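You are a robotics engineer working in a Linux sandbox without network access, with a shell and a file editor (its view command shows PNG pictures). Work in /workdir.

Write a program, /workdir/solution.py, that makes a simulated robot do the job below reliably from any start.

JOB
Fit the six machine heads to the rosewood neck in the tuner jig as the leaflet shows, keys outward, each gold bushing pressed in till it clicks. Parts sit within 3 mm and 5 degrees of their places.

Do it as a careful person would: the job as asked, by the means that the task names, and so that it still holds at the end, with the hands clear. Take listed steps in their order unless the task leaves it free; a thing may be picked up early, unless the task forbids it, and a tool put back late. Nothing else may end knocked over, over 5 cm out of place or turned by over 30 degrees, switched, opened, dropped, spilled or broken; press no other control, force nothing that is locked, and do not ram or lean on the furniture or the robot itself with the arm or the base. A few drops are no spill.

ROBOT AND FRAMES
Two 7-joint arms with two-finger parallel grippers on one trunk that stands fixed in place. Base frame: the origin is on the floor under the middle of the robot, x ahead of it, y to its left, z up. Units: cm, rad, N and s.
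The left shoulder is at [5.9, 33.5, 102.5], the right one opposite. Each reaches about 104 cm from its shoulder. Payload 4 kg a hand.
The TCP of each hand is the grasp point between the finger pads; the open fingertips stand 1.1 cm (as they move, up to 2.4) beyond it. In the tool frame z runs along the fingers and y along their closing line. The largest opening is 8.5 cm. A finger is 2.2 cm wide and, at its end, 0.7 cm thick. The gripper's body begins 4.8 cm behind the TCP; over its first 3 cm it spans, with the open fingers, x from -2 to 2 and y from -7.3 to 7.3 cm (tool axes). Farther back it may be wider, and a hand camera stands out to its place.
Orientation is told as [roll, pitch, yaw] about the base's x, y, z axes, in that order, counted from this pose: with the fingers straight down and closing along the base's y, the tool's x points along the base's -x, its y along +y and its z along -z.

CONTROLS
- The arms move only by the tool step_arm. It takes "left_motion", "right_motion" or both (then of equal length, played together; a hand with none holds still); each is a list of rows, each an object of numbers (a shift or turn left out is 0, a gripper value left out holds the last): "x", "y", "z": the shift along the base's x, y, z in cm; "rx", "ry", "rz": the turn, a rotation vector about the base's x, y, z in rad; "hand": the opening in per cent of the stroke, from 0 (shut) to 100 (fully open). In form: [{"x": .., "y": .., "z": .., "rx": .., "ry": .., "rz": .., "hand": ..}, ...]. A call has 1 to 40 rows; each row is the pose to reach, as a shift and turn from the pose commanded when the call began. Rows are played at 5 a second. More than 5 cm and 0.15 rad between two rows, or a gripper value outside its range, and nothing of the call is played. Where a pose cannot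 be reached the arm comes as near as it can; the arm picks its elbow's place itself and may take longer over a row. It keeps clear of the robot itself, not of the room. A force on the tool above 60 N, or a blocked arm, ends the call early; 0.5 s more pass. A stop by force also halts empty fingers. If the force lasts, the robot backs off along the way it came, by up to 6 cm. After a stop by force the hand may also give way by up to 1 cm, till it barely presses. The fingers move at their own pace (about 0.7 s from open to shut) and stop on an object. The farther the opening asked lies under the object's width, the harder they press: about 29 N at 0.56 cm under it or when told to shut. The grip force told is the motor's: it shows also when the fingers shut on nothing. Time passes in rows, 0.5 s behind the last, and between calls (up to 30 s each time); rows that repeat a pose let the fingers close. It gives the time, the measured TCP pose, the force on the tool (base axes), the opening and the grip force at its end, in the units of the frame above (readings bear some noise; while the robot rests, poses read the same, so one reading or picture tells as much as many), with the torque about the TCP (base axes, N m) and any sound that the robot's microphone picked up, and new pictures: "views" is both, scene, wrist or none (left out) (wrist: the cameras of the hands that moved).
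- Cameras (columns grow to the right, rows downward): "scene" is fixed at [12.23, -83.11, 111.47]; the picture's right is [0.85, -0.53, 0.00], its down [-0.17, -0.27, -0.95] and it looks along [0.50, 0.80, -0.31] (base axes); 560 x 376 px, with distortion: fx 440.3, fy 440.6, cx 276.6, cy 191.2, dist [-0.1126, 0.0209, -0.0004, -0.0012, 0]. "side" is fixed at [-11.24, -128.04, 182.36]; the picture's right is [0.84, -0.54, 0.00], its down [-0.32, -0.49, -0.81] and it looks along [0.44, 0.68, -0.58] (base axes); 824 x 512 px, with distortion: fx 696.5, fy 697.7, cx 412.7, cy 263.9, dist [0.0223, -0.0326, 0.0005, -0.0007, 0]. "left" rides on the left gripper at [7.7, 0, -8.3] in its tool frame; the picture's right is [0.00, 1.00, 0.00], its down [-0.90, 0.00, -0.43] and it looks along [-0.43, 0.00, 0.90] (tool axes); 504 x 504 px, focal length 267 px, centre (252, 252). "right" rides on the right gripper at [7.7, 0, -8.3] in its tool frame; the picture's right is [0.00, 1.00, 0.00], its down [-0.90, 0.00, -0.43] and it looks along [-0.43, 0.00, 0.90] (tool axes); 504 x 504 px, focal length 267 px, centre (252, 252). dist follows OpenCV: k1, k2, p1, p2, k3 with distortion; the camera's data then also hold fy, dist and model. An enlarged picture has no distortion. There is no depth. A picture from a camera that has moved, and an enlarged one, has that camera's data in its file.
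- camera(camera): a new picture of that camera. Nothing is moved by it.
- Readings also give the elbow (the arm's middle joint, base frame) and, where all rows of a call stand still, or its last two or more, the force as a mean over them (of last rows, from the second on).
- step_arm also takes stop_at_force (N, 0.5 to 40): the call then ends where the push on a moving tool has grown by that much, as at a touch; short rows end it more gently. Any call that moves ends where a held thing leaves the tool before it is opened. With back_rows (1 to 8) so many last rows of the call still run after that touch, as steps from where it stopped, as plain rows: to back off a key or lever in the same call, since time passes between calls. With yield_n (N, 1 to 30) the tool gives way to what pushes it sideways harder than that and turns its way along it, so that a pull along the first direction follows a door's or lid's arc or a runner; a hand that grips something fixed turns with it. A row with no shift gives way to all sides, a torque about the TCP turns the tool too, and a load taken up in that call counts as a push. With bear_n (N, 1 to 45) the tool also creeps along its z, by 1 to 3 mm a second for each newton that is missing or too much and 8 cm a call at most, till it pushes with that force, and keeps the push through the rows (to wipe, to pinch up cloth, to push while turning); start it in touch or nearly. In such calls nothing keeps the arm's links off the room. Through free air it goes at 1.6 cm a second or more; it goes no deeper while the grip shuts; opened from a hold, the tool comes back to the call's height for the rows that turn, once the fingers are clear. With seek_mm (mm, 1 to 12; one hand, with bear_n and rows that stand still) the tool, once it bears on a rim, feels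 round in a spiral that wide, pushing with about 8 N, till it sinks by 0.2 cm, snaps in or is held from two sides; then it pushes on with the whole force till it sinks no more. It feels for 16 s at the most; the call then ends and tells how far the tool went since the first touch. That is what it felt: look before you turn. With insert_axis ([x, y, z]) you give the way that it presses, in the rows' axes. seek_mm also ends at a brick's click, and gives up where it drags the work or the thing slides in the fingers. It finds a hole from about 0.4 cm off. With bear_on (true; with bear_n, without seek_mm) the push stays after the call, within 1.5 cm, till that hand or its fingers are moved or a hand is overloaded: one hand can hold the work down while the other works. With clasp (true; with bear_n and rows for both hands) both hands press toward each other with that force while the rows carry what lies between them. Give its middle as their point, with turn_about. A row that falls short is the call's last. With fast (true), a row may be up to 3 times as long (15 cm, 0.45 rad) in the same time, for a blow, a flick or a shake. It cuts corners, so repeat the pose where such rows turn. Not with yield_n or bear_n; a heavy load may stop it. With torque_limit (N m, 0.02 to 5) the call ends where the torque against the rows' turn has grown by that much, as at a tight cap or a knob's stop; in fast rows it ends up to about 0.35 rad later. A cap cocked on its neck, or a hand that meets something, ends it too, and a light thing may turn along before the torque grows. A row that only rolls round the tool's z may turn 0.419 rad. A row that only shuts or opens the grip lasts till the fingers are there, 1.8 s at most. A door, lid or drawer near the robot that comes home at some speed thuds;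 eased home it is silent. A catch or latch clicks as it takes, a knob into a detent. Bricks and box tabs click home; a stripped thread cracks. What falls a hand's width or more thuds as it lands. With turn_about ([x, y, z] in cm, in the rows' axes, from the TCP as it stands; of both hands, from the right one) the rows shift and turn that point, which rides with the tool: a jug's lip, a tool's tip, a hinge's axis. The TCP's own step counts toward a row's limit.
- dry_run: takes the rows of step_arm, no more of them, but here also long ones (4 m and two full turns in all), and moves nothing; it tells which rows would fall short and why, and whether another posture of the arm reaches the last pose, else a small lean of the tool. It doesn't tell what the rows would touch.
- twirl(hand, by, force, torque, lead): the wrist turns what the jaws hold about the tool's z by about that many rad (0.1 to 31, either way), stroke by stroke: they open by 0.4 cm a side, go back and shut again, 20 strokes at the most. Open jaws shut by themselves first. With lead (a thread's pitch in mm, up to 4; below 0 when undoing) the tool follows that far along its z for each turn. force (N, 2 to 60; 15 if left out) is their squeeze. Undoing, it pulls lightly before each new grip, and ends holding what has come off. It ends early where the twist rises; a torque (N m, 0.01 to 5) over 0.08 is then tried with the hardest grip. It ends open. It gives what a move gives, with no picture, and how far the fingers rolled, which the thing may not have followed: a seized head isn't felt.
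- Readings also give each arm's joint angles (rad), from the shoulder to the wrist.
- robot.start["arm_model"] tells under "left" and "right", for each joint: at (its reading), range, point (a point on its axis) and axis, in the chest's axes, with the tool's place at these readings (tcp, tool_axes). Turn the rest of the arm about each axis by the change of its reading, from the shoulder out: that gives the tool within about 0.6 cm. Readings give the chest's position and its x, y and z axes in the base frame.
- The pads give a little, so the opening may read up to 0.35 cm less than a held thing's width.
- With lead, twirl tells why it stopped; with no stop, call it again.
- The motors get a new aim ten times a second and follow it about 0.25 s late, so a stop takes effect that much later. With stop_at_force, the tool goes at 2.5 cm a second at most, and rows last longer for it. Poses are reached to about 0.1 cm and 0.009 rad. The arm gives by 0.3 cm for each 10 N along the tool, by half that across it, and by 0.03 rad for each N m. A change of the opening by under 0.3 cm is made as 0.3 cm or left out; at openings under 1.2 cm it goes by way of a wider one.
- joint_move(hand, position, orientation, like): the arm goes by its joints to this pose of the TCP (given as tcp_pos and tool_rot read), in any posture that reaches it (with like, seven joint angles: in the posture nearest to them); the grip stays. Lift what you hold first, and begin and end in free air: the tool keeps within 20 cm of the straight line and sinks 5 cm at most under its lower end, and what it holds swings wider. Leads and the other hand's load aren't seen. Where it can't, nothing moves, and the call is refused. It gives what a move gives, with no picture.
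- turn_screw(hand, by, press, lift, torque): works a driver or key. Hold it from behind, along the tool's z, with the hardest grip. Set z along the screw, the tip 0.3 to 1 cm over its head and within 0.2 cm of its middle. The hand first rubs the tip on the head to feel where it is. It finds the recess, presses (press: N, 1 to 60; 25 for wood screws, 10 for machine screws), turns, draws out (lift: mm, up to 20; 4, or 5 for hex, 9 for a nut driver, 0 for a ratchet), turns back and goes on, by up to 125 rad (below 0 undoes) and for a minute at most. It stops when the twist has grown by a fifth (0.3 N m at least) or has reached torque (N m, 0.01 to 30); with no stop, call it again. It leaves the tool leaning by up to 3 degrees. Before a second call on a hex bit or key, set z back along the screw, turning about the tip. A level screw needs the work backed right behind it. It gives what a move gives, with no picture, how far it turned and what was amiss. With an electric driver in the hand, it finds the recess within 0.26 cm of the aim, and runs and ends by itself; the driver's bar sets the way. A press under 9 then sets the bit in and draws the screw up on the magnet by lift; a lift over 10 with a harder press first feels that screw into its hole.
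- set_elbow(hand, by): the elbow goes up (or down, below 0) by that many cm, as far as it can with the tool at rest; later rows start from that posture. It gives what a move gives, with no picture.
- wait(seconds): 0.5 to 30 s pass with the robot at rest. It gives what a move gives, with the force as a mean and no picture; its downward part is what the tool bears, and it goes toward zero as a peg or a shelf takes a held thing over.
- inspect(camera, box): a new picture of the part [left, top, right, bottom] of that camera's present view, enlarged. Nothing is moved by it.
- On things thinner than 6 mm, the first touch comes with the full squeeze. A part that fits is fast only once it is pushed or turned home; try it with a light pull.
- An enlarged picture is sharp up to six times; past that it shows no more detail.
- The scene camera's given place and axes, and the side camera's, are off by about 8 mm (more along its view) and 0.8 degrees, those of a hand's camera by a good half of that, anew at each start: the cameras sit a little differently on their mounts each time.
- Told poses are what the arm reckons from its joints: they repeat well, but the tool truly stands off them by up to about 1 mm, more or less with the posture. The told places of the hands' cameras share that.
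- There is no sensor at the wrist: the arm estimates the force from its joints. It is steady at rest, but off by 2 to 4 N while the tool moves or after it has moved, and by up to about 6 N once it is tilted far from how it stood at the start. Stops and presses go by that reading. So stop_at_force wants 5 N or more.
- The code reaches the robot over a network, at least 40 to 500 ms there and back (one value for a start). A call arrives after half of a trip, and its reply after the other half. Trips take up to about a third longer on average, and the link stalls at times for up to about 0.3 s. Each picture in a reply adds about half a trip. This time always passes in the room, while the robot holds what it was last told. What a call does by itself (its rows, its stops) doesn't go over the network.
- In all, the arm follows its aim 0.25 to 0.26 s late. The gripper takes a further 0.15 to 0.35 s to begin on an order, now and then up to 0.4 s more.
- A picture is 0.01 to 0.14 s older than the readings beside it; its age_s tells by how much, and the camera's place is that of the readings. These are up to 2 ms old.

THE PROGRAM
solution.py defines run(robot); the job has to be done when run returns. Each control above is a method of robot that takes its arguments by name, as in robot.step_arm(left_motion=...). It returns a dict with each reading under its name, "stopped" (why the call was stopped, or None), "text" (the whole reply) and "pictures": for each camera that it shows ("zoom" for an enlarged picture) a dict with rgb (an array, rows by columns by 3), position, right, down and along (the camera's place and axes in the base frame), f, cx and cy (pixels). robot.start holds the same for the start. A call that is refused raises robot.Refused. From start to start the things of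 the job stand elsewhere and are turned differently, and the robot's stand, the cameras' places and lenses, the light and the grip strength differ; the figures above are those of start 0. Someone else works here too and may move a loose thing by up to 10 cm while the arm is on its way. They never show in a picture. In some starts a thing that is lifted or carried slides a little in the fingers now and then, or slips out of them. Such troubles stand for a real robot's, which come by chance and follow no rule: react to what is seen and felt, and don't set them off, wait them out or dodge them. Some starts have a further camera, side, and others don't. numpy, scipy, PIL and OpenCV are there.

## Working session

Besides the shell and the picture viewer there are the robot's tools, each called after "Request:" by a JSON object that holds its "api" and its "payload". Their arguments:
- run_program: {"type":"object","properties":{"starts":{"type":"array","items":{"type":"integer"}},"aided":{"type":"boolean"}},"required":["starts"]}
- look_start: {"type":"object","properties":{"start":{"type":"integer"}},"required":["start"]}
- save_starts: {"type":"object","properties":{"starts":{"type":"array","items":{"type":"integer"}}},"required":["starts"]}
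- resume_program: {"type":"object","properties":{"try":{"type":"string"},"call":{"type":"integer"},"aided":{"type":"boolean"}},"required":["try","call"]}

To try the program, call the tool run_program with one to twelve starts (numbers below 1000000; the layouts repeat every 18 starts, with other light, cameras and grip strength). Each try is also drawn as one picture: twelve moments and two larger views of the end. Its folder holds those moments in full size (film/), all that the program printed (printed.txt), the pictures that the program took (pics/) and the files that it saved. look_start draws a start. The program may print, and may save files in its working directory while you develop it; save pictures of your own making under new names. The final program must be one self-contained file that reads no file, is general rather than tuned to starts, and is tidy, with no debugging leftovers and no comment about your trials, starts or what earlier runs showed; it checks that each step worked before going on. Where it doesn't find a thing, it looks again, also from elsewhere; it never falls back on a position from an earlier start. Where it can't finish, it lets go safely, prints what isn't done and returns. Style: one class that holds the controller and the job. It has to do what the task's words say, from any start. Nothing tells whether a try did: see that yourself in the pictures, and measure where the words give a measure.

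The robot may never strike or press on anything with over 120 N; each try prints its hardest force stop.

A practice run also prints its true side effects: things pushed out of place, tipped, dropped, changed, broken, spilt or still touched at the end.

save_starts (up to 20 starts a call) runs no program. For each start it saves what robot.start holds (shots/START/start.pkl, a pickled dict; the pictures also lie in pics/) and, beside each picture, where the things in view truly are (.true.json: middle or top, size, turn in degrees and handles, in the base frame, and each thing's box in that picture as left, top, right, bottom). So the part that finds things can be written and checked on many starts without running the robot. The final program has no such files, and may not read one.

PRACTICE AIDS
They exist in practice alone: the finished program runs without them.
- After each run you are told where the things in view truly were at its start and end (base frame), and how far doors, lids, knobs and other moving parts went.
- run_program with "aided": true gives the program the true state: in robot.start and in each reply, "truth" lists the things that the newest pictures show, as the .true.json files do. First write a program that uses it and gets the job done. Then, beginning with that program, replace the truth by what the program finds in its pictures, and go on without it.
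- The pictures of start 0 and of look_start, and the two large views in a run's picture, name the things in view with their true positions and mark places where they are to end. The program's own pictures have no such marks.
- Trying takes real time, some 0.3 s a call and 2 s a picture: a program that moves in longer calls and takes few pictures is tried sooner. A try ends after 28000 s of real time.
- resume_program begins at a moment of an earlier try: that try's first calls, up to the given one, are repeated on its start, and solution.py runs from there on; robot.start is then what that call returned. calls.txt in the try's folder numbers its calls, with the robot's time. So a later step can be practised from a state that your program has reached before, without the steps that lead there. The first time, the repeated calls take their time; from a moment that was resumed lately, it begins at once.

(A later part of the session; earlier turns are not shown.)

```bash
cd /workdir && cat src/a_geometry.py
```

```text
"""Fit six machine heads to a guitar neck in a tuner jig.

The order is the leaflet's: the heads into the jig's pockets with their keys outward, the neck
down over their posts, then a bushing onto each post, pressed till it clicks.

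The left hand does the small parts and all the looking, the right hand carries the neck. Every
pose is measured by fitting a model of the thing to the left hand's pictures.
Units are cm, rad and N; a pose is a 4 x 4 matrix in the base frame.
"""
import itertools
import re

import cv2
import numpy as np
from scipy.ndimage import maximum_filter1d
from scipy.optimize import least_squares
from scipy.spatial.transform import Rotation

LEFT, RIGHT = "left", "right"
UP = np.array([0.0, 0.0, 1.0])
DEG = np.pi / 180


# ---------------------------------------------------------------- geometry

def frame(at=(0, 0, 0), turn=(0, 0, 0)):
    """The pose with this position and rotation vector."""
    pose = np.eye(4)
    pose[:3, :3] = cv2.Rodrigues(np.array(turn, float))[0]
    pose[:3, 3] = at
    return pose


def flat(at, yaw):
    return frame(at, (0, 0, yaw))


def raised(pose, height):
    return frame((0, 0, height)) @ pose


def turned(pose, turn, about):
    """The pose, turned by a rotation vector about a point."""
    return frame(about, turn) @ frame(-np.asarray(about)) @ pose


def place(pose, points):
    return np.asarray(points, float) @ pose[:3, :3].T + pose[:3, 3]


def unit(vectors):
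    return vectors / (np.linalg.norm(vectors, axis=-1, keepdims=True) + 1e-12)


def turn_between(start, end):
    return Rotation.from_matrix(end[:3, :3] @ start[:3, :3].T).as_rotvec()


def distance(first, second):
    return np.linalg.norm(first[:3, 3] - second[:3, 3])


def tilt_of(pose):
    return np.arccos(np.clip(pose[2, 2], -1, 1))


def swing_of(axis):
    """The level rotation vector that takes the vertical to this axis."""
    return unit(np.cross(UP, axis)) * np.arccos(np.clip(axis[2], -1, 1))


def levelled(pose):
    return turned(pose, -swing_of(pose[:3, 2]), pose[:3, 3])


def yaw_of(pose):
    level = levelled(pose)
    return np.arctan2(level[1, 0], level[0, 0])


inverse = np.linalg.inv


# ---------------------------------------------------------------- models of the things
# A model has edges (rows of centre, tangent, outward direction and rounding radius) and solids
# (rows of centre, half size and the radius of the upright corners). A small part also has a middle
# and is held by a round stretch of its z axis, of some width and span; the fingers have to keep
# off its other solids.

def ring(centre, half, corner=0.0, rounding=0.0, step=0.25):
    """The edge of a level rounded rectangle or circle."""
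    rows = []
    inner = np.array(half, float) - corner
    for quarter in range(4):
        angle = quarter * np.pi / 2
        out = np.round([np.cos(angle), np.sin(angle)])
        along = np.array([-out[1], out[0]])
        length = np.abs(along) @ inner
        count = int(round(2 * length / step))
        spots = [(out * inner + along * length * ((2 * i + 1) / count - 1), out)
                 for i in range(count)]
        count = max(int(round(corner * np.pi / 2 / step)), 3) if corner else 0
        for bend in angle + (np.arange(count) + 0.5) / max(count, 1) * np.pi / 2:
            spots.append(((out + along) * inner, np.array([np.cos(bend), np.sin(bend)])))
        for spot, normal in spots:
            rows.append([*(centre[:2] + spot + (corner - rounding) * normal), centre[2],
                         -normal[1], normal[0], 0, *normal, 0, rounding])
    return np.array(rows)


def circle(centre, radius, step=0.2):
    return ring(centre, (radius, radius), radius, step=step)


def rod(start, end, radius, step=0.25):
    """Both outlines of a round rod."""
    start, end = np.array(start, float), np.array(end, float)
    spots = np.linspace(start, end, int(np.linalg.norm(end - start) / step) + 2)
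    return np.array([[*spot, *(side * unit(end - start)), 0, 0, 0, radius]
                     for spot in spots for side in (1, -1)])


def model(edges, solids, **more):
    return {"edges": np.vstack(edges), "solids": np.array(solids, float), **more}


def depth_in(solids, points):
    """How far the points lie outside the nearest solid; below 0 inside it."""
    over = np.abs(points[..., None, :] - solids[:, :3]) - solids[:, 3:6]
    across = over[..., :2] + solids[:, 6:]
    aside = (np.linalg.norm(np.maximum(across, 0), axis=-1)
             + np.minimum(across.max(-1), 0) - solids[:, 6])
    return np.maximum(aside, over[..., 2]).min(-1, initial=np.inf)


def corners_of(solid):
    """The vertices of a solid."""
    angles = (np.arange(16) + 0.5) * np.pi / 8
    normals = np.c_[np.cos(angles), np.sin(angles)]
    outline = np.sign(normals) * (solid[3:5] - solid[6]) + normals * solid[6]
    return solid[:3] + np.array([[*spot, side * solid[5]] for spot in outline for side in (1, -1)])


# A machine head: the origin is under its post, z runs up the post and x out along the key.
BODY_HEIGHT, POST_TOP = 1.3, 4.1
KEY = np.array([3.35, 0, 0.9])
BODY_AND_KEY = [[0, 0, 0.65, 1.1, 1.0, 0.65, 0.4], [*KEY, 0.75, 0.95, 0.3, 0.65],
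                [1.9, 0, KEY[2], 0.8, 0.19, 0.19, 0], [0, 0, 1.4, 0.36, 0.36, 0.1, 0.36]]
HEAD = model(
    [ring((0, 0, 1.24), (1.06, 0.97), 0.39, 0.06), ring(KEY, (0.75, 0.95), 0.65, 0.3, 0.2),
     rod((1.7, 0, KEY[2]), (2.5, 0, KEY[2]), 0.18), rod((0, 0, 1.9), (0, 0, 3.6), 0.3),
     circle((0, 0, 3.99), 0.3, 0.12), ring((0, 0, 0.06), (1.08, 0.98), 0.4, 0.06, 0.6)],
    BODY_AND_KEY + [[0, 0, 2.7, 0.3, 0.3, 1.4, 0.3]],
    name="machine head", middle=(1.4, 0, 1.3), width=0.6, span=(1.9, 3.9),
    other={"solids": np.array(BODY_AND_KEY)})
POST = model([circle((0, 0, 4.1), 0.21), circle((0, 0, 4.0), 0.3, 0.1),
              rod((0, 0, 3.0), (0, 0, 3.6), 0.3)], [[0, 0, 2.7, 0.3, 0.3, 1.3, 0.3]])

# A bushing: the origin is at its narrow end, z runs toward its knurled collar.
SLEEVE, BUSHING_TOP = 0.6, 1.4
BUSHING = model(
    [circle((0, 0, 1.4), 0.33, 0.06), circle((0, 0, 1.4), 0.68, 0.15),
     circle((0, 0, 1.28), 0.81, 0.4), circle((0, 0, 0.66), 0.81, 0.4),
     circle((0, 0, SLEEVE), 0.71, 0.15), circle((0, 0, SLEEVE), 0.48, 0.15),
     circle((0, 0, 0), 0.34, 0.06),
     rod((0, 0, 0.72), (0, 0, 1.22), 0.81, 0.12), rod((0, 0, 0.15), (0, 0, 0.5), 0.47, 0.12)],
    [[0, 0, 1.0, 0.68, 0.68, 0.4, 0.68], [0, 0, 0.95, 0.8, 0.8, 0.29, 0.8],
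     [0, 0, 0.3, 0.44, 0.44, 0.3, 0.44]],
    name="bushing", middle=(0, 0, 0.9), width=1.55, span=(0.65, 1.35), other={"solids": []})

# The jig: the origin is amid the pockets at their floors' height, y points away from the heel.
SEATS = [np.array([2.5 * row, 4.0 * column, 0]) for row in (1, -1) for column in (-1, 0, 1)]
HEAD_PLACES = [flat(seat, 0 if seat[0] > 0 else np.pi) for seat in SEATS]
POCKET_DEPTH, JIG_BASE = 0.4, 1.4
JIG = model(
    [ring(seat + POCKET_DEPTH * UP, (1.2, 1.1), step=0.4) for seat in SEATS]
    + [ring((0, 0, POCKET_DEPTH), (4.3, 7.0), step=0.4)],
    [[0, -18.3, -0.7, 8.0, 28.75, 0.7, 0], [0, 0, 0.2, 4.3, 7.0, 0.2, 0],
     [0, -42.8, 1.25, 4.4, 2.6, 1.25, 0]])

# The neck: the origin is amid the holes on the headstock's back, the axes are the jig's.
HEADSTOCK, NECK_LENGTH, NECK_WIDTH = 1.4, 46.0, 4.7
NECK_BALANCE = np.array([0, -19.2, 1.3])
NECK = model([circle(seat + HEADSTOCK * UP, 0.5) for seat in SEATS],
             [[0, 0.2, 0.7, 4.2, 7.8, 0.7, 1.0], [0, -27.0, 1.3, 2.8, 19.2, 1.3, 0]])
HEADSTOCK_OUTLINE = [(2.2, -8.8), (4.0, -5.3), (4.1, 5.9), (1.2, 6.4), (-3.2, 7.9), (-4.1, 7.3),
                     (-4.0, -5.3), (-2.2, -8.8)]

# What still shows of the six heads when the neck lies on them, in the jig's frame.
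KEYS_AND_TIPS = model(
    [ring(place(pose, KEY), (0.75, 0.95), 0.65, 0.3, 0.2) for pose in HEAD_PLACES]
    + [circle(seat + 3.99 * UP, 0.3) for seat in SEATS],
    NECK["solids"] + (0, 0, BODY_HEIGHT, 0, 0, 0, 0))

# The board that the parts come on: the origin is in the middle of its top, the pegs toward x.
BOARD_HEIGHT = 0.9
PEGS = [np.array([x, y, 0.45]) for x in (7.5, 12.5) for y in (-6, 0, 6)]
BOARD = model([ring((0, 0, 0), (15.1, 9.1), step=1.0)],
              [[0, 0, -0.45, 15.5, 9.5, 0.45, 0]] + [[*peg, 0.28, 0.28, 0.45, 0.28] for peg in PEGS])

# Beyond the board lie things that are not looked at, and the hand had better not lean over them.
CLUTTER = {"solids": np.array([[0, 26, 3, 25, 11, 5, 0]])}


# ---------------------------------------------------------------- the gripper

STROKE = 8.5
FINGERS_DOWN = np.diag([-1.0, 1.0, -1.0, 1.0])
CAMERA_AT = np.array([7.7, 0, -8.3])
CAMERA_PITCH = 25.5 * DEG
SHOULDER = {LEFT: np.array([5.9, 33.5, 102.5]), RIGHT: np.array([5.9, -33.5, 102.5])}
UPPER_ARM, FOREARM, WRIST = 42.0, 31.4, 30.9


def tip_reach(opening):
    """How far the fingertips stand beyond the TCP: they swing on parallel links."""
    return np.sqrt(5.7 ** 2 - (opening / 2 - 0.5) ** 2) - 3.25


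def gripper_solids(opening):
    """The fingers, their links and the palm, then the bulk behind them, in the tool's frame."""
    tip, gap = tip_reach(opening), opening / 2
    knuckle, spans = tip - 4.8 + gap / 8, []
    for half, near, far, back, front in (
            (1.1, gap, gap + 0.75, tip - 1.3, tip), (1.1, gap, gap + 1.3, knuckle, tip - 1.2),
            (1.4, gap, gap + 3.2, tip - 6.0, knuckle), (2.0, 0, 6.5 + gap / 5, -8.4, tip - 6.0)):
        spans += [(-half, half, near, far, back, front), (-half, half, -far, -near, back, front)]
    spans += [(-3.8, 3.8, -3.8, 3.8, -24, -10), (-5.5, -3.3, -2, 2, -12.1, -8.4),
              (6.3, 9.8, -1.5, 1.5, -11.6, -8.3), (3, 7.7, -4.8, 4.8, -16.5, -14)]
    spans = np.array(spans).reshape(-1, 3, 2)
    return np.c_[spans.mean(2), (spans[..., 1] - spans[..., 0]) / 2, np.zeros(len(spans))]


def tool_pose(at, heading, lean):
    """Fingers down, the camera toward the heading; a lean above 0 brings it over the fingertips."""
    return flat(at, heading + np.pi) @ frame(turn=(0, lean, 0)) @ FINGERS_DOWN


def with_point_at(tool, point, target):
    """The tool's pose, shifted so that this point of its own frame lies at the target."""
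    return frame(target - place(tool, point)) @ tool


def with_corner_at(tool, opening, target):
    """The tool's pose, shifted so that the fingertips' low corners straddle the target."""
    side = 1.1 if tool[2, 0] < 0 else -1.1
    return with_point_at(tool, (side, 0, tip_reach(opening)), target)


def looking(eye, point, heading):
    """The tool's pose that puts its camera at eye and aims it at the point."""
    tool = with_point_at(tool_pose((0, 0, 0), heading, CAMERA_PITCH), CAMERA_AT, eye)
    return turned(tool, swing_of(unit(eye - point)), eye)


def bearing(hand, points):
    """The direction in which the points lie from the shoulder."""
    offsets = points - SHOULDER[hand]
    return np.arctan2(offsets[..., 1], offsets[..., 0])


def wrists_of(tools):
    return tools[..., :3, 3] - WRIST * tools[..., :3, 2]


def bend_of(hand, tools):
    """How far the tool points down from the forearm; where that passes 0, the wrist flips over."""
    arm = wrists_of(tools) - SHOULDER[hand]
    reach = np.linalg.norm(arm, axis=-1)
    fold = (FOREARM ** 2 + reach ** 2 - UPPER_ARM ** 2) / (2 * FOREARM * reach)
    forearm = np.arccos(np.clip(fold, -1, 1)) - np.arcsin(arm[..., 2] / reach)
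    outward = np.sum(unit(arm * (1, 1, 0)) * tools[..., :3, 2], axis=-1)
    return np.arctan2(-tools[..., 2, 2], outward) - forearm


def twist_of(hand, tools):
    """How far the camera is turned from the arm's own direction; the wrist allows half a turn."""
    side, along = tools[..., :3, 0], tools[..., :3, 2]
    level = side + side[..., 2:] / (1.001 - along[..., 2:]) * along
    twist = np.arctan2(level[..., 1], level[..., 0]) - bearing(hand, wrists_of(tools))
    return (twist + np.pi) % (2 * np.pi) - np.pi


def attitude(hand, tool):
    """The tool's swing from the vertical, and its heading within the turn that the wrist has."""
    heading = bearing(hand, wrists_of(tool)) + twist_of(hand, tool)
    return np.r_[swing_of(-tool[:3, 2])[:2], heading]


def path_between(hand, start, end, step, turn_step=0.13):
    """Evenly spaced poses from start to end, turning the way that the wrist allows."""
    first, last = attitude(hand, start), attitude(hand, end)
    count = int(max(distance(start, end) / step, np.linalg.norm(last - first) / turn_step)) + 1
    path = []
    for share in np.arange(1, count) / count:
        now = first + share * (last - first)
        at = start[:3, 3] + share * (end[:3, 3] - start[:3, 3])
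        path.append(frame(at, (*now[:2], 0)) @ tool_pose((0, 0, 0), now[2], 0))
    return path + [end]


def path_through(hand, poses, step, turn_step=0.13):
    return [pose for start, end in zip(poses, poses[1:])
            for pose in path_between(hand, start, end, step, turn_step)]


def rows_along(start, path, opening=None):
    """The path as shifts and turns from the start; the turns run on smoothly past half a turn."""
    rows, last = [], np.zeros(3)
    for pose in path:
        turn = turn_between(start, pose)
        last = min(turn, turn - 2 * np.pi * unit(turn), key=lambda each: np.linalg.norm(each - last))
        values = np.r_[pose[:3, 3] - start[:3, 3], last]
        rows.append(dict(zip(("x", "y", "z", "rx", "ry", "rz"), map(float, values))))
        if opening is not None:
            rows[-1]["hand"] = float(np.clip(100 * opening / STROKE, 0, 100))
    return rows
```

```bash
cd /workdir && cat src/b_vision.py
```

```text
# ---------------------------------------------------------------- pictures
# A view holds a picture with its lens, the camera's pose and the pixels that nothing hides.

# How far a fit may move a thing: along three axes, then about them.
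FREE = (1, 1, 1, 0.5, 0.5, 0.5)
LEVEL = (1, 1, 1, 0.003, 0.003, 0.5)
SLIDING = (1, 1, 0.02, 0.002, 0.002, 0.1)
PROPPED = (1, 1, 1, 0.02, 0.1, 0.1)
ON_POST = (0.3, 0.3, 0.1, 0.005, 0.005, 0.005)
IN_FINGERS = (0.2, 0.02, 0.1, 0.003, 0.02, 0.1)
CARRIED = (0.3, 0.4, 0.15, 0.03, 0.004, 0.02)


def make_view(picture, mount, tool, opening):
    """The camera's place is reckoned from the tool's, so that both err alike."""
    axes = np.c_[picture["right"], picture["down"], picture["along"]]
    told = frame(place(tool, CAMERA_AT), Rotation.from_matrix(axes).as_rotvec())
    rgb = cv2.GaussianBlur(picture["rgb"].astype(np.float32), (0, 0), 0.7)
    view = {"rgb": rgb, "f": picture["f"], "centre": np.array([picture["cx"], picture["cy"]]),
            "told": told, "camera": told @ mount, "tool": tool,
            "free": np.ones(rgb.shape[:2], np.uint8)}
    return hiding(view, [(gripper_solids(opening)[:8], tool)], 0.04)


def pixels_of(view, points):
    local = (points - view["camera"][:3, 3]) @ view["camera"][:3, :3]
    return view["f"] * local[..., :2] / np.maximum(local[..., 2:], 0.3) + view["centre"]


def pixel_size(view, point):
    """The size of a pixel at this point, in cm."""
    return max((point - view["camera"][:3, 3]) @ view["camera"][:3, 2], 1.0) / view["f"]


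def hiding(view, things, margin=0.15):
    """The view without the pixels that these (solids, pose) cover."""
    free = view["free"].copy()
    for solids, pose in things:
        for solid in solids + np.array([0, 0, 0, 1, 1, 1, 1]) * margin:
            outline = pixels_of(view, place(pose, corners_of(solid)))
            cv2.fillConvexPoly(free, cv2.convexHull(outline.astype(np.int32)), 0)
    return {**view, "free": free}


def sample(image, pixels, blend=cv2.INTER_LINEAR):
    """The image's values at these pixels; 0 outside it."""
    count = pixels.size // 2
    spots = np.zeros((-(-count // 1024) * 1024 + 1024, 2), np.float32)
    spots[:count] = pixels.reshape(-1, 2) - 0.5
    values = cv2.remap(image, spots.reshape(-1, 1024, 2), None, blend)
    return values.reshape(len(spots), -1)[:count].reshape(pixels.shape[:-1] + image.shape[2:])


def is_free(view, pixels):
    return sample(view["free"], pixels, cv2.INTER_NEAREST) > 0


def outline_in(view, thing, pose, solid=True):
    """The model's outline as this view sees it: points, their outward normals, which show."""
    edges = thing["edges"]
    sight = unit(place(inverse(pose), view["camera"][:3, 3]) - edges[:, :3])
    normals = unit(np.cross(edges[:, 3:6], sight))
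    normals[np.sum(normals * edges[:, 6:9], 1) < 0] *= -1
    points = edges[:, :3] + edges[:, 9:] * normals
    shows = np.abs(np.sum(sight * edges[:, 3:6], 1)) < 0.95
    if solid:
        steps = np.r_[0.12, np.arange(0.3, 4.5, 0.3)][:, None, None]
        shows &= depth_in(thing["solids"], points + steps * sight).min(0) > -0.04
    return place(pose, points), normals @ pose[:3, :3].T, shows


def edge_profiles(view, thing, pose, reach):
    """Across the outline at each visible point: offsets in cm, and the picture's contrast there."""
    points, normals, shows = outline_in(view, thing, pose)
    size = pixel_size(view, pose[:3, 3])
    pixels = pixels_of(view, points)
    across = pixels_of(view, points + size * normals) - pixels
    along = across[:, ::-1] * (1, -1)
    steps = np.arange(-np.ceil(reach / size) - 2, np.ceil(reach / size) + 2.1, 0.5)
    spots = pixels[:, None] + steps[:, None] * across[:, None]
    colours = sum(sample(view["rgb"], spots + side * along[:, None]) for side in (-1, 0, 1)) / 3
    colours = np.sqrt(colours + 8)
    contrast = np.linalg.norm(colours[:, 4:] - colours[:, :-4], axis=2)
    free = is_free(view, spots)
    contrast *= free[:, 4:] & free[:, :-4]
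    shows &= is_free(view, pixels)
    return points[shows], normals[shows], steps[2:-2] * size, contrast[shows], size


def fit(thing, pose, views, reach=0.3, slack=FREE, pivot=(0, 0, 0), axes=np.eye(3)):
    """Move the model onto the edges in the views. Gives its pose and the share that is borne out.

    slack is how far it may be expected to move: in cm at the pivot along the axes (the columns),
    and in rad about them.
    """
    prior, softness = pose, np.kron(np.eye(2), axes) / slack
    stiffness = softness @ softness.T
    for width in np.geomspace(reach / 2, 0.025, 4):
        found = [edge_profiles(view, thing, pose, 2.5 * width) for view in views]
        origin, change = place(pose, pivot), np.zeros(6)
        astray = np.r_[origin - place(prior, pivot), turn_between(prior, pose)]
        for _ in range(6):
            matrix, pull = stiffness.copy(), -stiffness @ astray
            for points, normals, offsets, contrast, size in found:
                slopes = np.c_[normals, np.cross(points - origin, normals)]
                spread = max(width, size)
                near = np.exp(-0.5 * ((offsets - (slopes @ change)[:, None]) / spread) ** 2)
                peaks = contrast ** 4 / (contrast.max(1, keepdims=True) ** 4 + 0.05) * near
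                weights = peaks.max(1, initial=0) / (0.02 + 2 * spread) ** 2
                aims = peaks @ offsets / (peaks.sum(1) + 1e-9)
                matrix += slopes.T @ (slopes * weights[:, None])
                pull += slopes.T @ (aims * weights)
            change = np.linalg.solve(matrix, pull)
        pose = frame(change[:3]) @ turned(pose, change[3:], origin)
    return pose, support(thing, pose, views)


def support(thing, pose, views):
    """The share of the model's visible outline that has an edge of the pictures on it.

    Each view may be off by the little that the arm errs about its camera's place.
    """
    total, count = 0, 0
    nudges = np.array([(*nudge, 0) for nudge in itertools.product((-0.05, 0, 0.05), repeat=2)])
    for view in views:
        _, normals, offsets, contrast, size = edge_profiles(view, thing, pose, 0.18)
        shifts = nudges @ view["camera"][:3, :3].T @ normals.T
        best = (contrast * (np.abs(offsets - shifts[..., None]) <= max(0.04, 0.7 * size))).max(2)
        total += (np.minimum(best / 0.8, 1) * (best / (contrast.max(1) + 1e-6)) ** 2).sum(1).max()
        count += len(normals)
    return total / max(count, min(0.25 * len(thing["edges"]), 32))


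def warmth(view):
    red, _, blue = np.moveaxis(view["rgb"], 2, 0)
    return (red - blue) / (view["rgb"].sum(2) + 30)


def lightness(view):
    values = np.log(view["rgb"][..., 0] + view["rgb"][..., 1] + 20)
    return values - np.median(values[view["free"] > 0])


def box(half_x, low_y, high_y, x=0.0):
    return [(x - half_x, low_y), (x + half_x, low_y), (x + half_x, high_y), (x - half_x, high_y)]


# How the flat things look from above: the measure, the extent, the height of the face over the
# model's origin, and the polygons to paint with their values.
JIG_LOOK = (warmth, (9.5, 13), POCKET_DEPTH,
            [(box(8, -20, 10.3), 0.25), (box(4.3, -7, 7), -0.35)]
            + [(box(1.2, y - 1.1, y + 1.1, x), 0.15) for x, y, _ in SEATS])
NECK_LOOK = (lightness, (5.5, 11), HEADSTOCK,
             [(HEADSTOCK_OUTLINE, 0.6), (box(2.2, -12, -9.8), -0.4)]
             + [(box(0.45, y - 0.45, y + 0.45, x), -1.0) for x, y, _ in SEATS])
BOARD_LOOK = (warmth, (17, 11), 0.0, [(box(15.5, -9.5, 9.5), 0.15), (box(15.1, -9.1, 9.1), -0.2)])


def find_flat(look, views, middle, span, heights, yaws, cell=0.25, roll=0.0):
    """The pose within span of middle where a flat thing's look fits best, and how well it does."""
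    measure, extent, face, polygons = look
    cells = np.round(np.array(extent) / cell).astype(int)
    template = np.zeros(2 * cells[::-1] + 1, np.float32)
    for polygon, value in polygons:
        corners = np.round((np.array(polygon) / cell + cells) * 16).astype(np.int32)
        cv2.fillPoly(template, [corners], value, shift=4)
    template = cv2.GaussianBlur(template, (0, 0), 0.8)
    half = int((span + max(extent)) / cell)
    steps = np.arange(-half, half + 1) * cell
    grid = np.stack([*np.meshgrid(steps, steps), np.zeros((len(steps),) * 2)], -1)
    images = [measure(view) for view in views]
    best = (None, -1.0)
    for height in heights:
        plane = frame((middle[0], middle[1], height), (0, roll, 0))
        total, count = 0, 1e-3
        for view, image in zip(views, images):
            pixels = pixels_of(view, place(plane, grid + face * UP))
            free = is_free(view, pixels)
            total, count = total + sample(image, pixels) * free, count + free
        mosaic = cv2.GaussianBlur((total / count).astype(np.float32), (0, 0), 0.8)
        mosaic[::2, ::2] += 0.03
        for yaw in yaws:
            turn = cv2.getRotationMatrix2D((half, half), yaw / DEG, 1)
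            upright = cv2.warpAffine(mosaic, turn, mosaic.shape, borderMode=cv2.BORDER_REFLECT)
            scores = cv2.matchTemplate(upright, template, cv2.TM_CCOEFF_NORMED)
            _, score, _, spot = cv2.minMaxLoc(scores)
            if score > best[1]:
                offset = frame((*(spot + cells - half) * cell, 0))
                best = (plane @ flat((0, 0, 0), yaw) @ offset, score)
    return best


def calibrated(views, jig):
    """The camera's true place on its mount and the jig's pose, from views all round the plate."""
    spots, seen = JIG["edges"][::9, :3], []
    for view in views:
        rough, _ = find_flat(JIG_LOOK, [view], jig[:3, 3], 3, jig[2, 3] + np.arange(-1.5, 1.6, 0.5),
                             [yaw_of(jig)], 0.2)
        fitted, _ = fit(JIG, rough, [view], 0.5, (1, 1, 1, 0.03, 0.03, 0.05))
        seen.append(pixels_of(view, place(fitted, spots)))

    def misses(values):
        mount, points = frame(values[:3], values[3:6]), place(flat(values[6:9], values[9]), spots)
        errors = [(pixels_of({**view, "camera": view["told"] @ mount}, points) - pixels).ravel()
                  * pixel_size(view, jig[:3, 3]) for view, pixels in zip(views, seen)]
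        return np.r_[np.concatenate(errors), 0.3 * values[:3], 15 * values[3:6]]

    start = np.r_[np.zeros(6), jig[:3, 3], yaw_of(jig)]
    values = least_squares(misses, start, loss="soft_l1", f_scale=0.1).x
    return frame(values[:3], values[3:6]), flat(values[6:9], values[9]), np.std(misses(values))


def blurred(view, image, width, point):
    return cv2.GaussianBlur(image, (0, 0), width / pixel_size(view, point))


def ivory_spots(view, point):
    white = np.log(view["rgb"].min(2) + 20)
    return blurred(view, white, 0.25, point) - blurred(view, white, 1.0, point)


def yellowness(view):
    red, green, blue = np.moveaxis(view["rgb"], 2, 0)
    return np.maximum((np.minimum(red, green) - blue) / (green + 20), 0.1)


def goldness(view):
    return np.clip(5 * yellowness(view) - 1.25, 0, 1)


def knobs(view, image, point):
    """How far the image stands out in patches too small to hold a line 4 cm long."""
    scale = pixel_size(view, point) / 0.125
    small = cv2.resize(blurred(view, image, 0.3, point), None, fx=scale, fy=scale)
    ground = -np.inf
    for angle in np.arange(0, 180, 15) * DEG:
        end = np.round(16 * np.array([np.cos(angle), np.sin(angle)])).astype(int)
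        line = cv2.line(np.zeros((33, 33), np.uint8), (16 - end).tolist(), (16 + end).tolist(), 1)
        ground = np.maximum(ground, cv2.morphologyEx(small, cv2.MORPH_OPEN, line))
    return cv2.resize(small - ground, image.shape[::-1])


def gold_spots(view, point):
    """Bushings are yellower than what they lie on, or else they mirror the lamp."""
    bright = np.log(view["rgb"][..., 0] + 40)
    both = bright + 0.4 * goldness(view)
    return (knobs(view, yellowness(view), point) + 0.3 * knobs(view, bright, point)
            + 0.45 * (blurred(view, both, 0.5, point) - blurred(view, both, 1.2, point)))


def busyness(view, point):
    """Where the picture has edges close by."""
    colours = blurred(view, np.sqrt(view["rgb"] + 8), 0.06, point)
    slope = np.sqrt(sum(np.gradient(colours, axis=axis) ** 2 for axis in (0, 1)).sum(2))
    return blurred(view, np.minimum(slope / pixel_size(view, point) / 8, 1), 0.25, point)


def seen_in(views, images, points, doubt=0.7):
    """What the views agree on at these points: their mean less their scatter."""
    total, squares, count = 0, 0, 1e-6
    for view, image in zip(views, images):
        pixels = pixels_of(view, points)
        free = is_free(view, pixels)
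        values = sample(image, pixels) * free
        total, squares, count = total + values, squares + values ** 2, count + free
    scatter = np.sqrt(np.maximum(squares / count - (total / count) ** 2, 0))
    return (total / (count + 0.5) - doubt * scatter) * (count > 1.5)


def landmarks(thing, views, middle, span, floor, count):
    """The likeliest spots within span of middle for a head's key or for a bushing."""
    middle = np.array([middle[0], middle[1], floor + 1.5])
    steps = [np.arange(-reach, reach, 0.25) for reach in np.broadcast_to(span, 2)]
    grid = middle + np.stack(np.meshgrid(*steps, np.arange(-1.0, 5.2, 0.35)), -1).reshape(-1, 3)
    images = [(ivory_spots if thing is HEAD else gold_spots)(view, middle) for view in views]
    grid = grid[seen_in(views, images, grid) > 0.05]
    weights = 1.0
    if thing is BUSHING:
        golds = [blurred(view, goldness(view), 0.7, middle) for view in views]
        weights = np.minimum(seen_in(views, golds, grid, -1) / 0.04, 1)
    found = []
    while len(grid) and len(found) < count:
        scores = seen_in(views, images, grid) * weights
        if scores.max() < 0.08:
            break
        found.append((grid[np.argmax(scores)], scores.max()))
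        for view, image in zip(views, images):
            spot = pixels_of(view, found[-1][0]).astype(int).tolist()
            cv2.circle(image, spot, int(1.05 / pixel_size(view, found[-1][0])), 0, -1)
    return found


def attitudes(tilts, step, spins):
    """Rotation matrices, spread evenly over these tilts, with so many spins about the axis."""
    angles = [(heading, tilt, spin - heading) for tilt in tilts
              for heading in np.linspace(0, 2 * np.pi, int(2 * np.pi * np.sin(tilt) / step) + 2)[1:]
              for spin in np.arange(spins) * 2 * np.pi / spins]
    return Rotation.from_euler("ZYZ", angles).as_matrix()


HEAD_TURNS = attitudes(np.arange(0, 151, 15) * DEG, 15 * DEG, 30)
HEAD_SKELETON = np.array([(2, 0, 0.9), (0.8, 0.8, 1.2), (0.8, -0.8, 1.2), (-0.8, 0.8, 1.2),
                          (-0.8, -0.8, 1.2), (0, 0, 1.6), (0, 0, 2.4), (0, 0, 3.2), (0, 0, 3.8)])
BUSHING_TURNS = attitudes(np.array([45, 90, 135]) * DEG, 40 * DEG, 1)


def hull_of(thing, pose):
    return place(pose, np.vstack([corners_of(solid) for solid in thing["solids"]]))


def posed(turn, landmark, spot):
    pose = np.eye(4)
    pose[:3, :3], pose[:3, 3] = turn, spot - turn @ landmark
    return pose


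def best_of(thing, fits, floor):
    """The best borne out of the fits that do not sink into the floor."""
    fits = [each for each in fits if hull_of(thing, each[0])[:, 2].min() > floor - 0.35]
    return max(fits, key=lambda each: each[1], default=(np.eye(4), 0.0))


def head_at(views, key, floor):
    """The pose of the head whose key is at this spot, and its support."""
    points = key + np.einsum("nij,mj->nmi", HEAD_TURNS, HEAD_SKELETON - KEY)
    ranks = seen_in(views, [busyness(view, key) for view in views], points).mean(1)
    ranks[points[..., 2].min(1) < floor - 0.4] = 0
    fits = [(np.eye(4), 0.0)]
    while len(fits) < 16 and ranks.max() > 0:
        best = np.argmax(ranks)
        ranks[np.linalg.norm(points - points[best], axis=2).max(1) < 1.1] = 0
        fits.append(fit(HEAD, posed(HEAD_TURNS[best], KEY, key), views, 0.6))
    return best_of(HEAD, fits, floor)


def bushing_at(views, spot, floor):
    """The pose of the bushing at this spot, and its support. Standing is likelier than lying."""
    standing = [fit(BUSHING, frame(spot + rise * UP, (tilt, 0, 0)) @ frame((0, 0, -middle)),
                    views, 0.4, LEVEL)
                for tilt, middle in ((0, 1.4), (np.pi, 0.6)) for rise in (-0.4, 0, 0.4)]
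    lying = [fit(BUSHING, posed(turn, 0.8 * UP, spot - 0.2 * UP), views, 0.5)
             for turn in BUSHING_TURNS]
    fits = [(pose, share + 0.06 * (pose[2, 2] < 0)) for pose, share in standing]
    return best_of(BUSHING, fits + [(pose, share - 0.04) for pose, share in lying], floor)


def heads_in(views, middle, span, floor, count):
    """Up to count heads within span of middle, the best borne out first."""
    fits = []
    for key, _ in landmarks(HEAD, views, middle, span, floor, 3 * count + 2):
        if all(share < 0.7 or depth_in(HEAD["solids"], place(inverse(pose), key)) > 0.6
               for pose, share in fits):
            fits.append(head_at(views, key, floor))
    kept = []
    for pose, share in sorted(fits, key=lambda each: -each[1]):
        spots = place(pose, [KEY, (0, 0, 0.65), (0, 0, 3)])
        if all(depth_in(HEAD["solids"], place(inverse(other), spots)).min() > 0.3
               for other, _ in kept):
            kept.append((pose, share))
    return kept[:count]
```

```bash
cd /workdir && cat src/c_planning.py
```

```text
# ---------------------------------------------------------------- planning

MAP_CORNER, MAP_CELL, MAP_SHAPE = np.array([10.0, -80.0]), 0.1, (1600, 1100)


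def map_cells(points):
    return (points[..., :2] - MAP_CORNER) / MAP_CELL


def height_map(things, floor):
    """The height of what stands on the table, cell by cell."""
    heights = np.full(MAP_SHAPE, floor, np.float32)
    hulls = [place(pose, corners_of(solid)) for thing, pose in things for solid in thing["solids"]]
    for hull in sorted(hulls, key=lambda points: points[:, 2].max()):
        outline = cv2.convexHull(map_cells(hull).astype(np.int32))
        cv2.fillConvexPoly(heights, outline, max(float(hull[:, 2].max()), floor))
    return heights


def widened(heights, margin):
    size = 2 * round(margin / MAP_CELL) + 1
    return cv2.dilate(heights, cv2.getStructuringElement(cv2.MORPH_ELLIPSE, (size, size)))


def headroom(heights, points):
    """How high the lowest of each set of points is over the map."""
    return (points[..., 2] - sample(heights, map_cells(points), cv2.INTER_NEAREST)).min(-1)


def gripper_skin(width, opening):
    """Points on the gripper, whose fingers sweep from this opening to that width."""
    solids = np.vstack([gripper_solids(width)[:2], gripper_solids(opening)])
    points = []
    for index, solid in enumerate(solids):
        margin, spacing = (0, 0.8) if index < 6 else (0.25, 1.6)
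        half = solid[3:6] + margin
        axes = [np.linspace(-1, 1, int(2 * size / spacing) + 2) for size in half]
        grid = np.array(list(itertools.product(*axes)))
        points.append(solid[:3] + grid[np.abs(grid).max(1) == 1] * half)
    return np.vstack(points)


def strain(hand, tools):
    """How awkward these poses are for the arm; infinite where it cannot take them."""
    reach = np.linalg.norm(wrists_of(tools) - SHOULDER[hand], axis=-1)
    twist = np.abs(twist_of(hand, tools))
    cost = (0.25 * np.maximum(reach - 70, 0) + 0.04 * np.maximum(45 - reach, 0) + (twist / 2.4) ** 4
            + 4 * np.clip(1 - bend_of(hand, tools) / 0.6, 0, 1.1) ** 2)
    return np.where((reach > 28) & (reach < 72.3) & (twist < 150 * DEG), cost, np.inf)


def lean_of(tools):
    return np.arctan2(tools[..., 2, 0], -tools[..., 2, 2])


def posture_cost(tools):
    """The strain of these poses of the left hand, and how far they are from upright."""
    lean, roll = lean_of(tools), np.abs(tools[..., 2, 1])
    cost = strain(LEFT, tools) + ((lean - 0.2) / 0.9) ** 4 + (roll / 0.25) ** 2
    return np.where((lean > -50 * DEG) & (lean < 68 * DEG) & (roll < 0.42), cost, np.inf)


def opening_for(thing):
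    return thing["width"] + 1.2


# Shifts of the fingers in the plane of their pads, from where the middle of their end is at the
# middle of the stretch to be held.
GRIP_SHIFTS = np.array([frame((across, 0, deeper)) for across in np.arange(-0.9, 1.0, 0.15)
                        for deeper in np.arange(-0.1, 1.15, 0.1)])


def looseness(thing, grips):
    """How poorly these grips hold the part; infinite where they miss it."""
    tip = tip_reach(thing["width"])
    line = np.linspace(*thing["span"], 9)[:, None] * UP
    local = (line - grips[:, None, :3, 3]) @ grips[:, :3, :3]
    bite = np.minimum(1.1 - np.abs(local[..., 0]), tip - local[..., 2])
    firm = np.clip(bite / 0.5, 0, 1).mean(1)
    cost = 4 * (1 - firm) + 15 * np.maximum(0.3 - firm, 0)
    return np.where(bite.max(1) > 0.28, cost, np.inf)


def crowding(tools, skin, maps):
    """How near the gripper comes to the things around; infinite where it would touch them."""
    points = skin @ tools[:, :3, :3].transpose(0, 2, 1) + tools[:, None, :3, 3]
    tight, loose, unseen = (headroom(heights, points) for heights in maps)
    cost = 4 * np.maximum(0.3 - tight, 0) + np.clip(0.1 - loose, 0, 1) + 1.5 * np.clip(-unseen, 0, 4)
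    return np.where(tight > 0.08, cost, np.inf)


def basic_grips(thing):
    """The tool's poses in the part's frame, and what each costs.

    A head is best held so that the fingers do not hide its key from the camera.
    """
    middle, tip = np.mean(thing["span"]) * UP, tip_reach(thing["width"]) * UP
    headings = np.arange(0, 360, 15) * DEG if thing is HEAD else [0.0]
    grips = np.array([with_point_at(tool_pose((0, 0, 0), heading, lean), tip, middle)
                      for heading in headings for lean in np.arange(-165, 180, 7.5) * DEG])
    key = np.einsum("nij,ni->nj", grips[:, :3, :3], KEY - grips[:, :3, 3])
    return grips, (thing is HEAD) * np.clip(-0.8 * key[:, 0], 0, 3)


def grip_options(thing, pose, targets, heights, *around):
    """Ways to take the part from its pose to one of the (pose, cost) targets, the best first.

    Each is a cost, the part's pose (a bushing's with any spin), the grip and the target's index.
    """
    spins = [0.0] if thing is HEAD else np.arange(0, 360, 10) * DEG
    starts = np.array([pose @ flat((0, 0, 0), spin) for spin in spins])
    ends = np.array([target for target, _ in targets])
    grips, grip_costs = basic_grips(thing)
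    start_costs = posture_cost(starts[:, None] @ grips) + grip_costs
    end_costs = (posture_cost(ends[:, None] @ grips) + np.array([[cost] for _, cost in targets])
                 + ((lean_of(ends[:, None] @ grips) - 0.3) / 0.9) ** 2)
    skin = gripper_skin(thing["width"], opening_for(thing))
    with_part = np.maximum(heights, height_map([(thing["other"], pose)], 0))
    start_maps, end_maps = ((widened(each, 0.2), *around) for each in (with_part, heights))

    def easiest(poses, costs, shifted, maps):
        """For each shift of the grip, the least cost among these poses and which one has it."""
        totals = np.full((len(poses), len(shifted)), np.inf)
        for index in np.argsort(costs)[:60]:
            if costs[index] < totals.min() + 0.3:
                totals[index] = costs[index] + crowding(poses[index] @ shifted, skin, maps)
        return totals.min(0), totals.argmin(0)

    bounds, options = start_costs.min(0) + end_costs.min(0), []
    for grip in np.argsort(bounds):
        if bounds[grip] >= min([option[0] for option in options], default=np.inf) + 1:
            break
        shifted = grips[grip] @ GRIP_SHIFTS
        shifted = shifted[np.isfinite(looseness(thing, shifted))]
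        if len(shifted):
            taking, start = easiest(starts, start_costs[:, grip], shifted, start_maps)
            leaving, end = easiest(ends, end_costs[:, grip], shifted, end_maps)
            totals = looseness(thing, shifted) + taking + leaving
            best = np.argmin(totals)
            options.append((totals[best], starts[start[best]], shifted[best], end[best]))
    return sorted((each for each in options if each[0] < np.inf), key=lambda each: each[0])


def easy_tools(point):
    """Tool poses at this point in all attitudes that the left arm can take, the easiest first."""
    angles = itertools.product(range(0, 360, 10), range(-20, 41, 10), range(-20, 21, 10))
    tools = np.array([tool_pose(point, heading, lean) @ frame(turn=(roll, 0, 0))
                      for heading, lean, roll in DEG * np.array(list(angles))])
    costs = posture_cost(tools)
    return tools[np.argsort(costs)[:np.isfinite(costs).sum()]]


def pinches_at(turn, cloud, cell=0.15):
    """Where fingers with these axes can close on the cloud: their end's middle, width and cost.

    A pinch holds if, well within the pads, the cloud is as thick as all that the fingers meet.
    """
    local = (cloud - cloud.mean(0)) @ turn
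    corner = local.min(0) - 1.0
    columns, _, rows = ((local - corner) / cell).astype(int).T
    highs, lows = np.full((2, rows.max() + 8, columns.max() + 8), -np.inf)
    np.maximum.at(highs, (rows, columns), local[:, 1])
    np.maximum.at(lows, (rows, columns), -local[:, 1])

    def within_pads(values, inset):
        values = np.maximum.accumulate(maximum_filter1d(values, 15 - 2 * inset, axis=1), axis=0)
        return np.pad(values, ((inset + 2, 1), (0, 0)), "edge")[1:len(values) + 1]

    high, low = within_pads(highs, -1), within_pads(lows, -1)
    rows, columns = np.nonzero((high + low > 0.5) & (high + low < 3.2))
    high, low = high[rows, columns], low[rows, columns]
    wobbles = np.array([high + low - within_pads(highs + lows, inset)[rows, columns]
                        for inset in (1, 2, 4)])
    ends = np.c_[corner[0] + (columns + 0.5) * cell, (high - low) / 2, corner[2] + rows * cell]
    holds = (wobbles[0] < 0.25) & (columns % 2 == 0)
    return (cloud.mean(0) + ends[holds] @ turn.T, (high + low)[holds],
            2 * np.minimum(wobbles[:, holds], 0.4).sum(0))


def pinch_options(thing, pose, heights, *around):
    """Ways to pinch the part wherever there is room: (cost, tool's pose, width), the best first."""
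    grid = np.mgrid[-1.2:4.2:0.1, -1.2:1.2:0.1, 0:4.2:0.1].reshape(3, -1).T
    cloud = place(pose, grid[np.abs(depth_in(thing["solids"], grid) + 0.06) < 0.07])
    skin, maps = gripper_skin(0.5, 1.1), (widened(heights, 0.1), *around)
    options = []
    for tool in easy_tools(pose[:3, 3] + 2 * UP):
        if posture_cost(tool) >= min([option[0] for option in options], default=np.inf):
            break
        turn = tool[:3, :3]
        ends, widths, costs = pinches_at(turn, cloud)
        if len(ends):
            tools = np.array([posed(turn, tip_reach(width) * UP, end)
                              for end, width in zip(ends, widths)])
            skins = skin + np.sign(skin) * (0, 0.5, 0) * (widths[:, None, None] - 0.5)
            costs = costs + 0.4 * widths + posture_cost(tools) + crowding(tools, skins, maps)
            options.append((costs.min(), tools[np.argmin(costs)], widths[np.argmin(costs)]))
    return sorted((each for each in options if each[0] < np.inf), key=lambda each: each[0])


def drag_options(thing, pose, heights, *around):
    """Ways to draw the part along under the shut fingertips: (cost, first and last pose)."""
    hull = hull_of(thing, pose)
    top = hull[hull[:, 2] > hull[:, 2].max() - 0.15].mean(0)
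    skin, maps = gripper_skin(0, 0), (widened(heights, 0.1), *around)
    tools = np.array([with_point_at(tool, (*(-1.1, -0.7) * np.sign(tool[2, :2].round(1)),
                                           tip_reach(0)), top) for tool in easy_tools(top)[::2]])
    options = []
    for angle in np.arange(0, 360, 15) * DEG:
        way = flat((0, 0, 0), angle)[:3, 0]
        passed = hull + np.arange(0.5, 3.1, 0.5)[:, None, None] * way
        blocked = sample(heights, map_cells(passed), cv2.INTER_NEAREST) - passed[..., 2]
        firsts, lasts = frame(-0.2 * way) @ tools, frame(2.5 * way) @ tools
        costs = (100 * np.maximum(blocked, 0).mean() + posture_cost(firsts)
                 + crowding(firsts, skin, maps) + crowding(lasts, skin, maps))
        options.append((costs.min(), firsts[np.argmin(costs)], lasts[np.argmin(costs)]))
    return sorted((each for each in options if each[0] < np.inf), key=lambda each: each[0])


def resting(thing, attitude_pose, spot):
    """The part in this attitude with its middle over the spot, just touching its level."""
    pose = with_point_at(attitude_pose, thing["middle"], spot)
    return raised(pose, spot[2] - hull_of(thing, pose)[:, 2].min())


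def rests(thing, attitude_pose, spot, cost_of):
    """The (pose, cost) of the part at the spot in this attitude at any yaw, set down or let drop."""
    turns = [flat(spot, yaw) @ attitude_pose for yaw in np.arange(0, 360, 20) * DEG]
    return [(raised(resting(thing, turn, spot), drop), cost_of(turn) + 4 * drop)
            for turn in turns for drop in (0, 0.25)]


def upright_rests(thing, spot, place_pose):
    """Ways to stand the part at the spot; a head is best left turned as in its place."""
    return rests(thing, np.eye(4), spot,
                 lambda turn: (thing is HEAD) * (1 - turn[:3, 0] @ place_pose[:3, 0]))


def lying_rests(thing, pose, spot):
    """Ways to lay the part at the spot; it is best left lying across the arm's direction."""
    tilts, outward = np.array([90, 105]) * DEG, flat(spot, bearing(LEFT, spot))[:3, 0]
    if thing is BUSHING:
        turns = [frame(turn=(0, side * tilt, 0)) for tilt in tilts for side in (1, -1)]
    else:
        axis = unit(swing_of(unit(pose[:3, 2] + (1e-3, 0, 0))))
        turns = [frame(turn=axis * (tilt - tilt_of(pose))) @ pose for tilt in tilts]

    def cost_of(turn):
        return 2 * abs(turn[:3, 2] @ outward) - 3 * min(turn[2, 2], 0)

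    return [rest for turn in turns for rest in rests(thing, turn, spot, cost_of)]


def viewpoints(point, offsets, twists=(0, -0.8, 0.8, -1.6, 1.6), height=19.0):
    """Easy poses for the left camera to see the point from, near these offsets from over it.

    The offsets count out along the arm's direction and to its left, the twists from it.
    """
    heading = bearing(LEFT, point)
    choices = list(itertools.product(range(-12, 20), twists))
    tools = np.array([[looking(place(flat(point, heading), (out - back, side, height)), point,
                               heading + twist) for out, side in offsets]
                      for back, twist in choices])
    return tools[np.argmin(strain(LEFT, tools).max(1) + np.square(choices) @ (0.04, 0.05))]


def overhead(point, height):
    """An easy pose for the left camera over the point, with the hand away from the right one."""
    return viewpoints(point, [(0, 0)], [-np.pi / 2 - bearing(LEFT, point)], height)[0]
```

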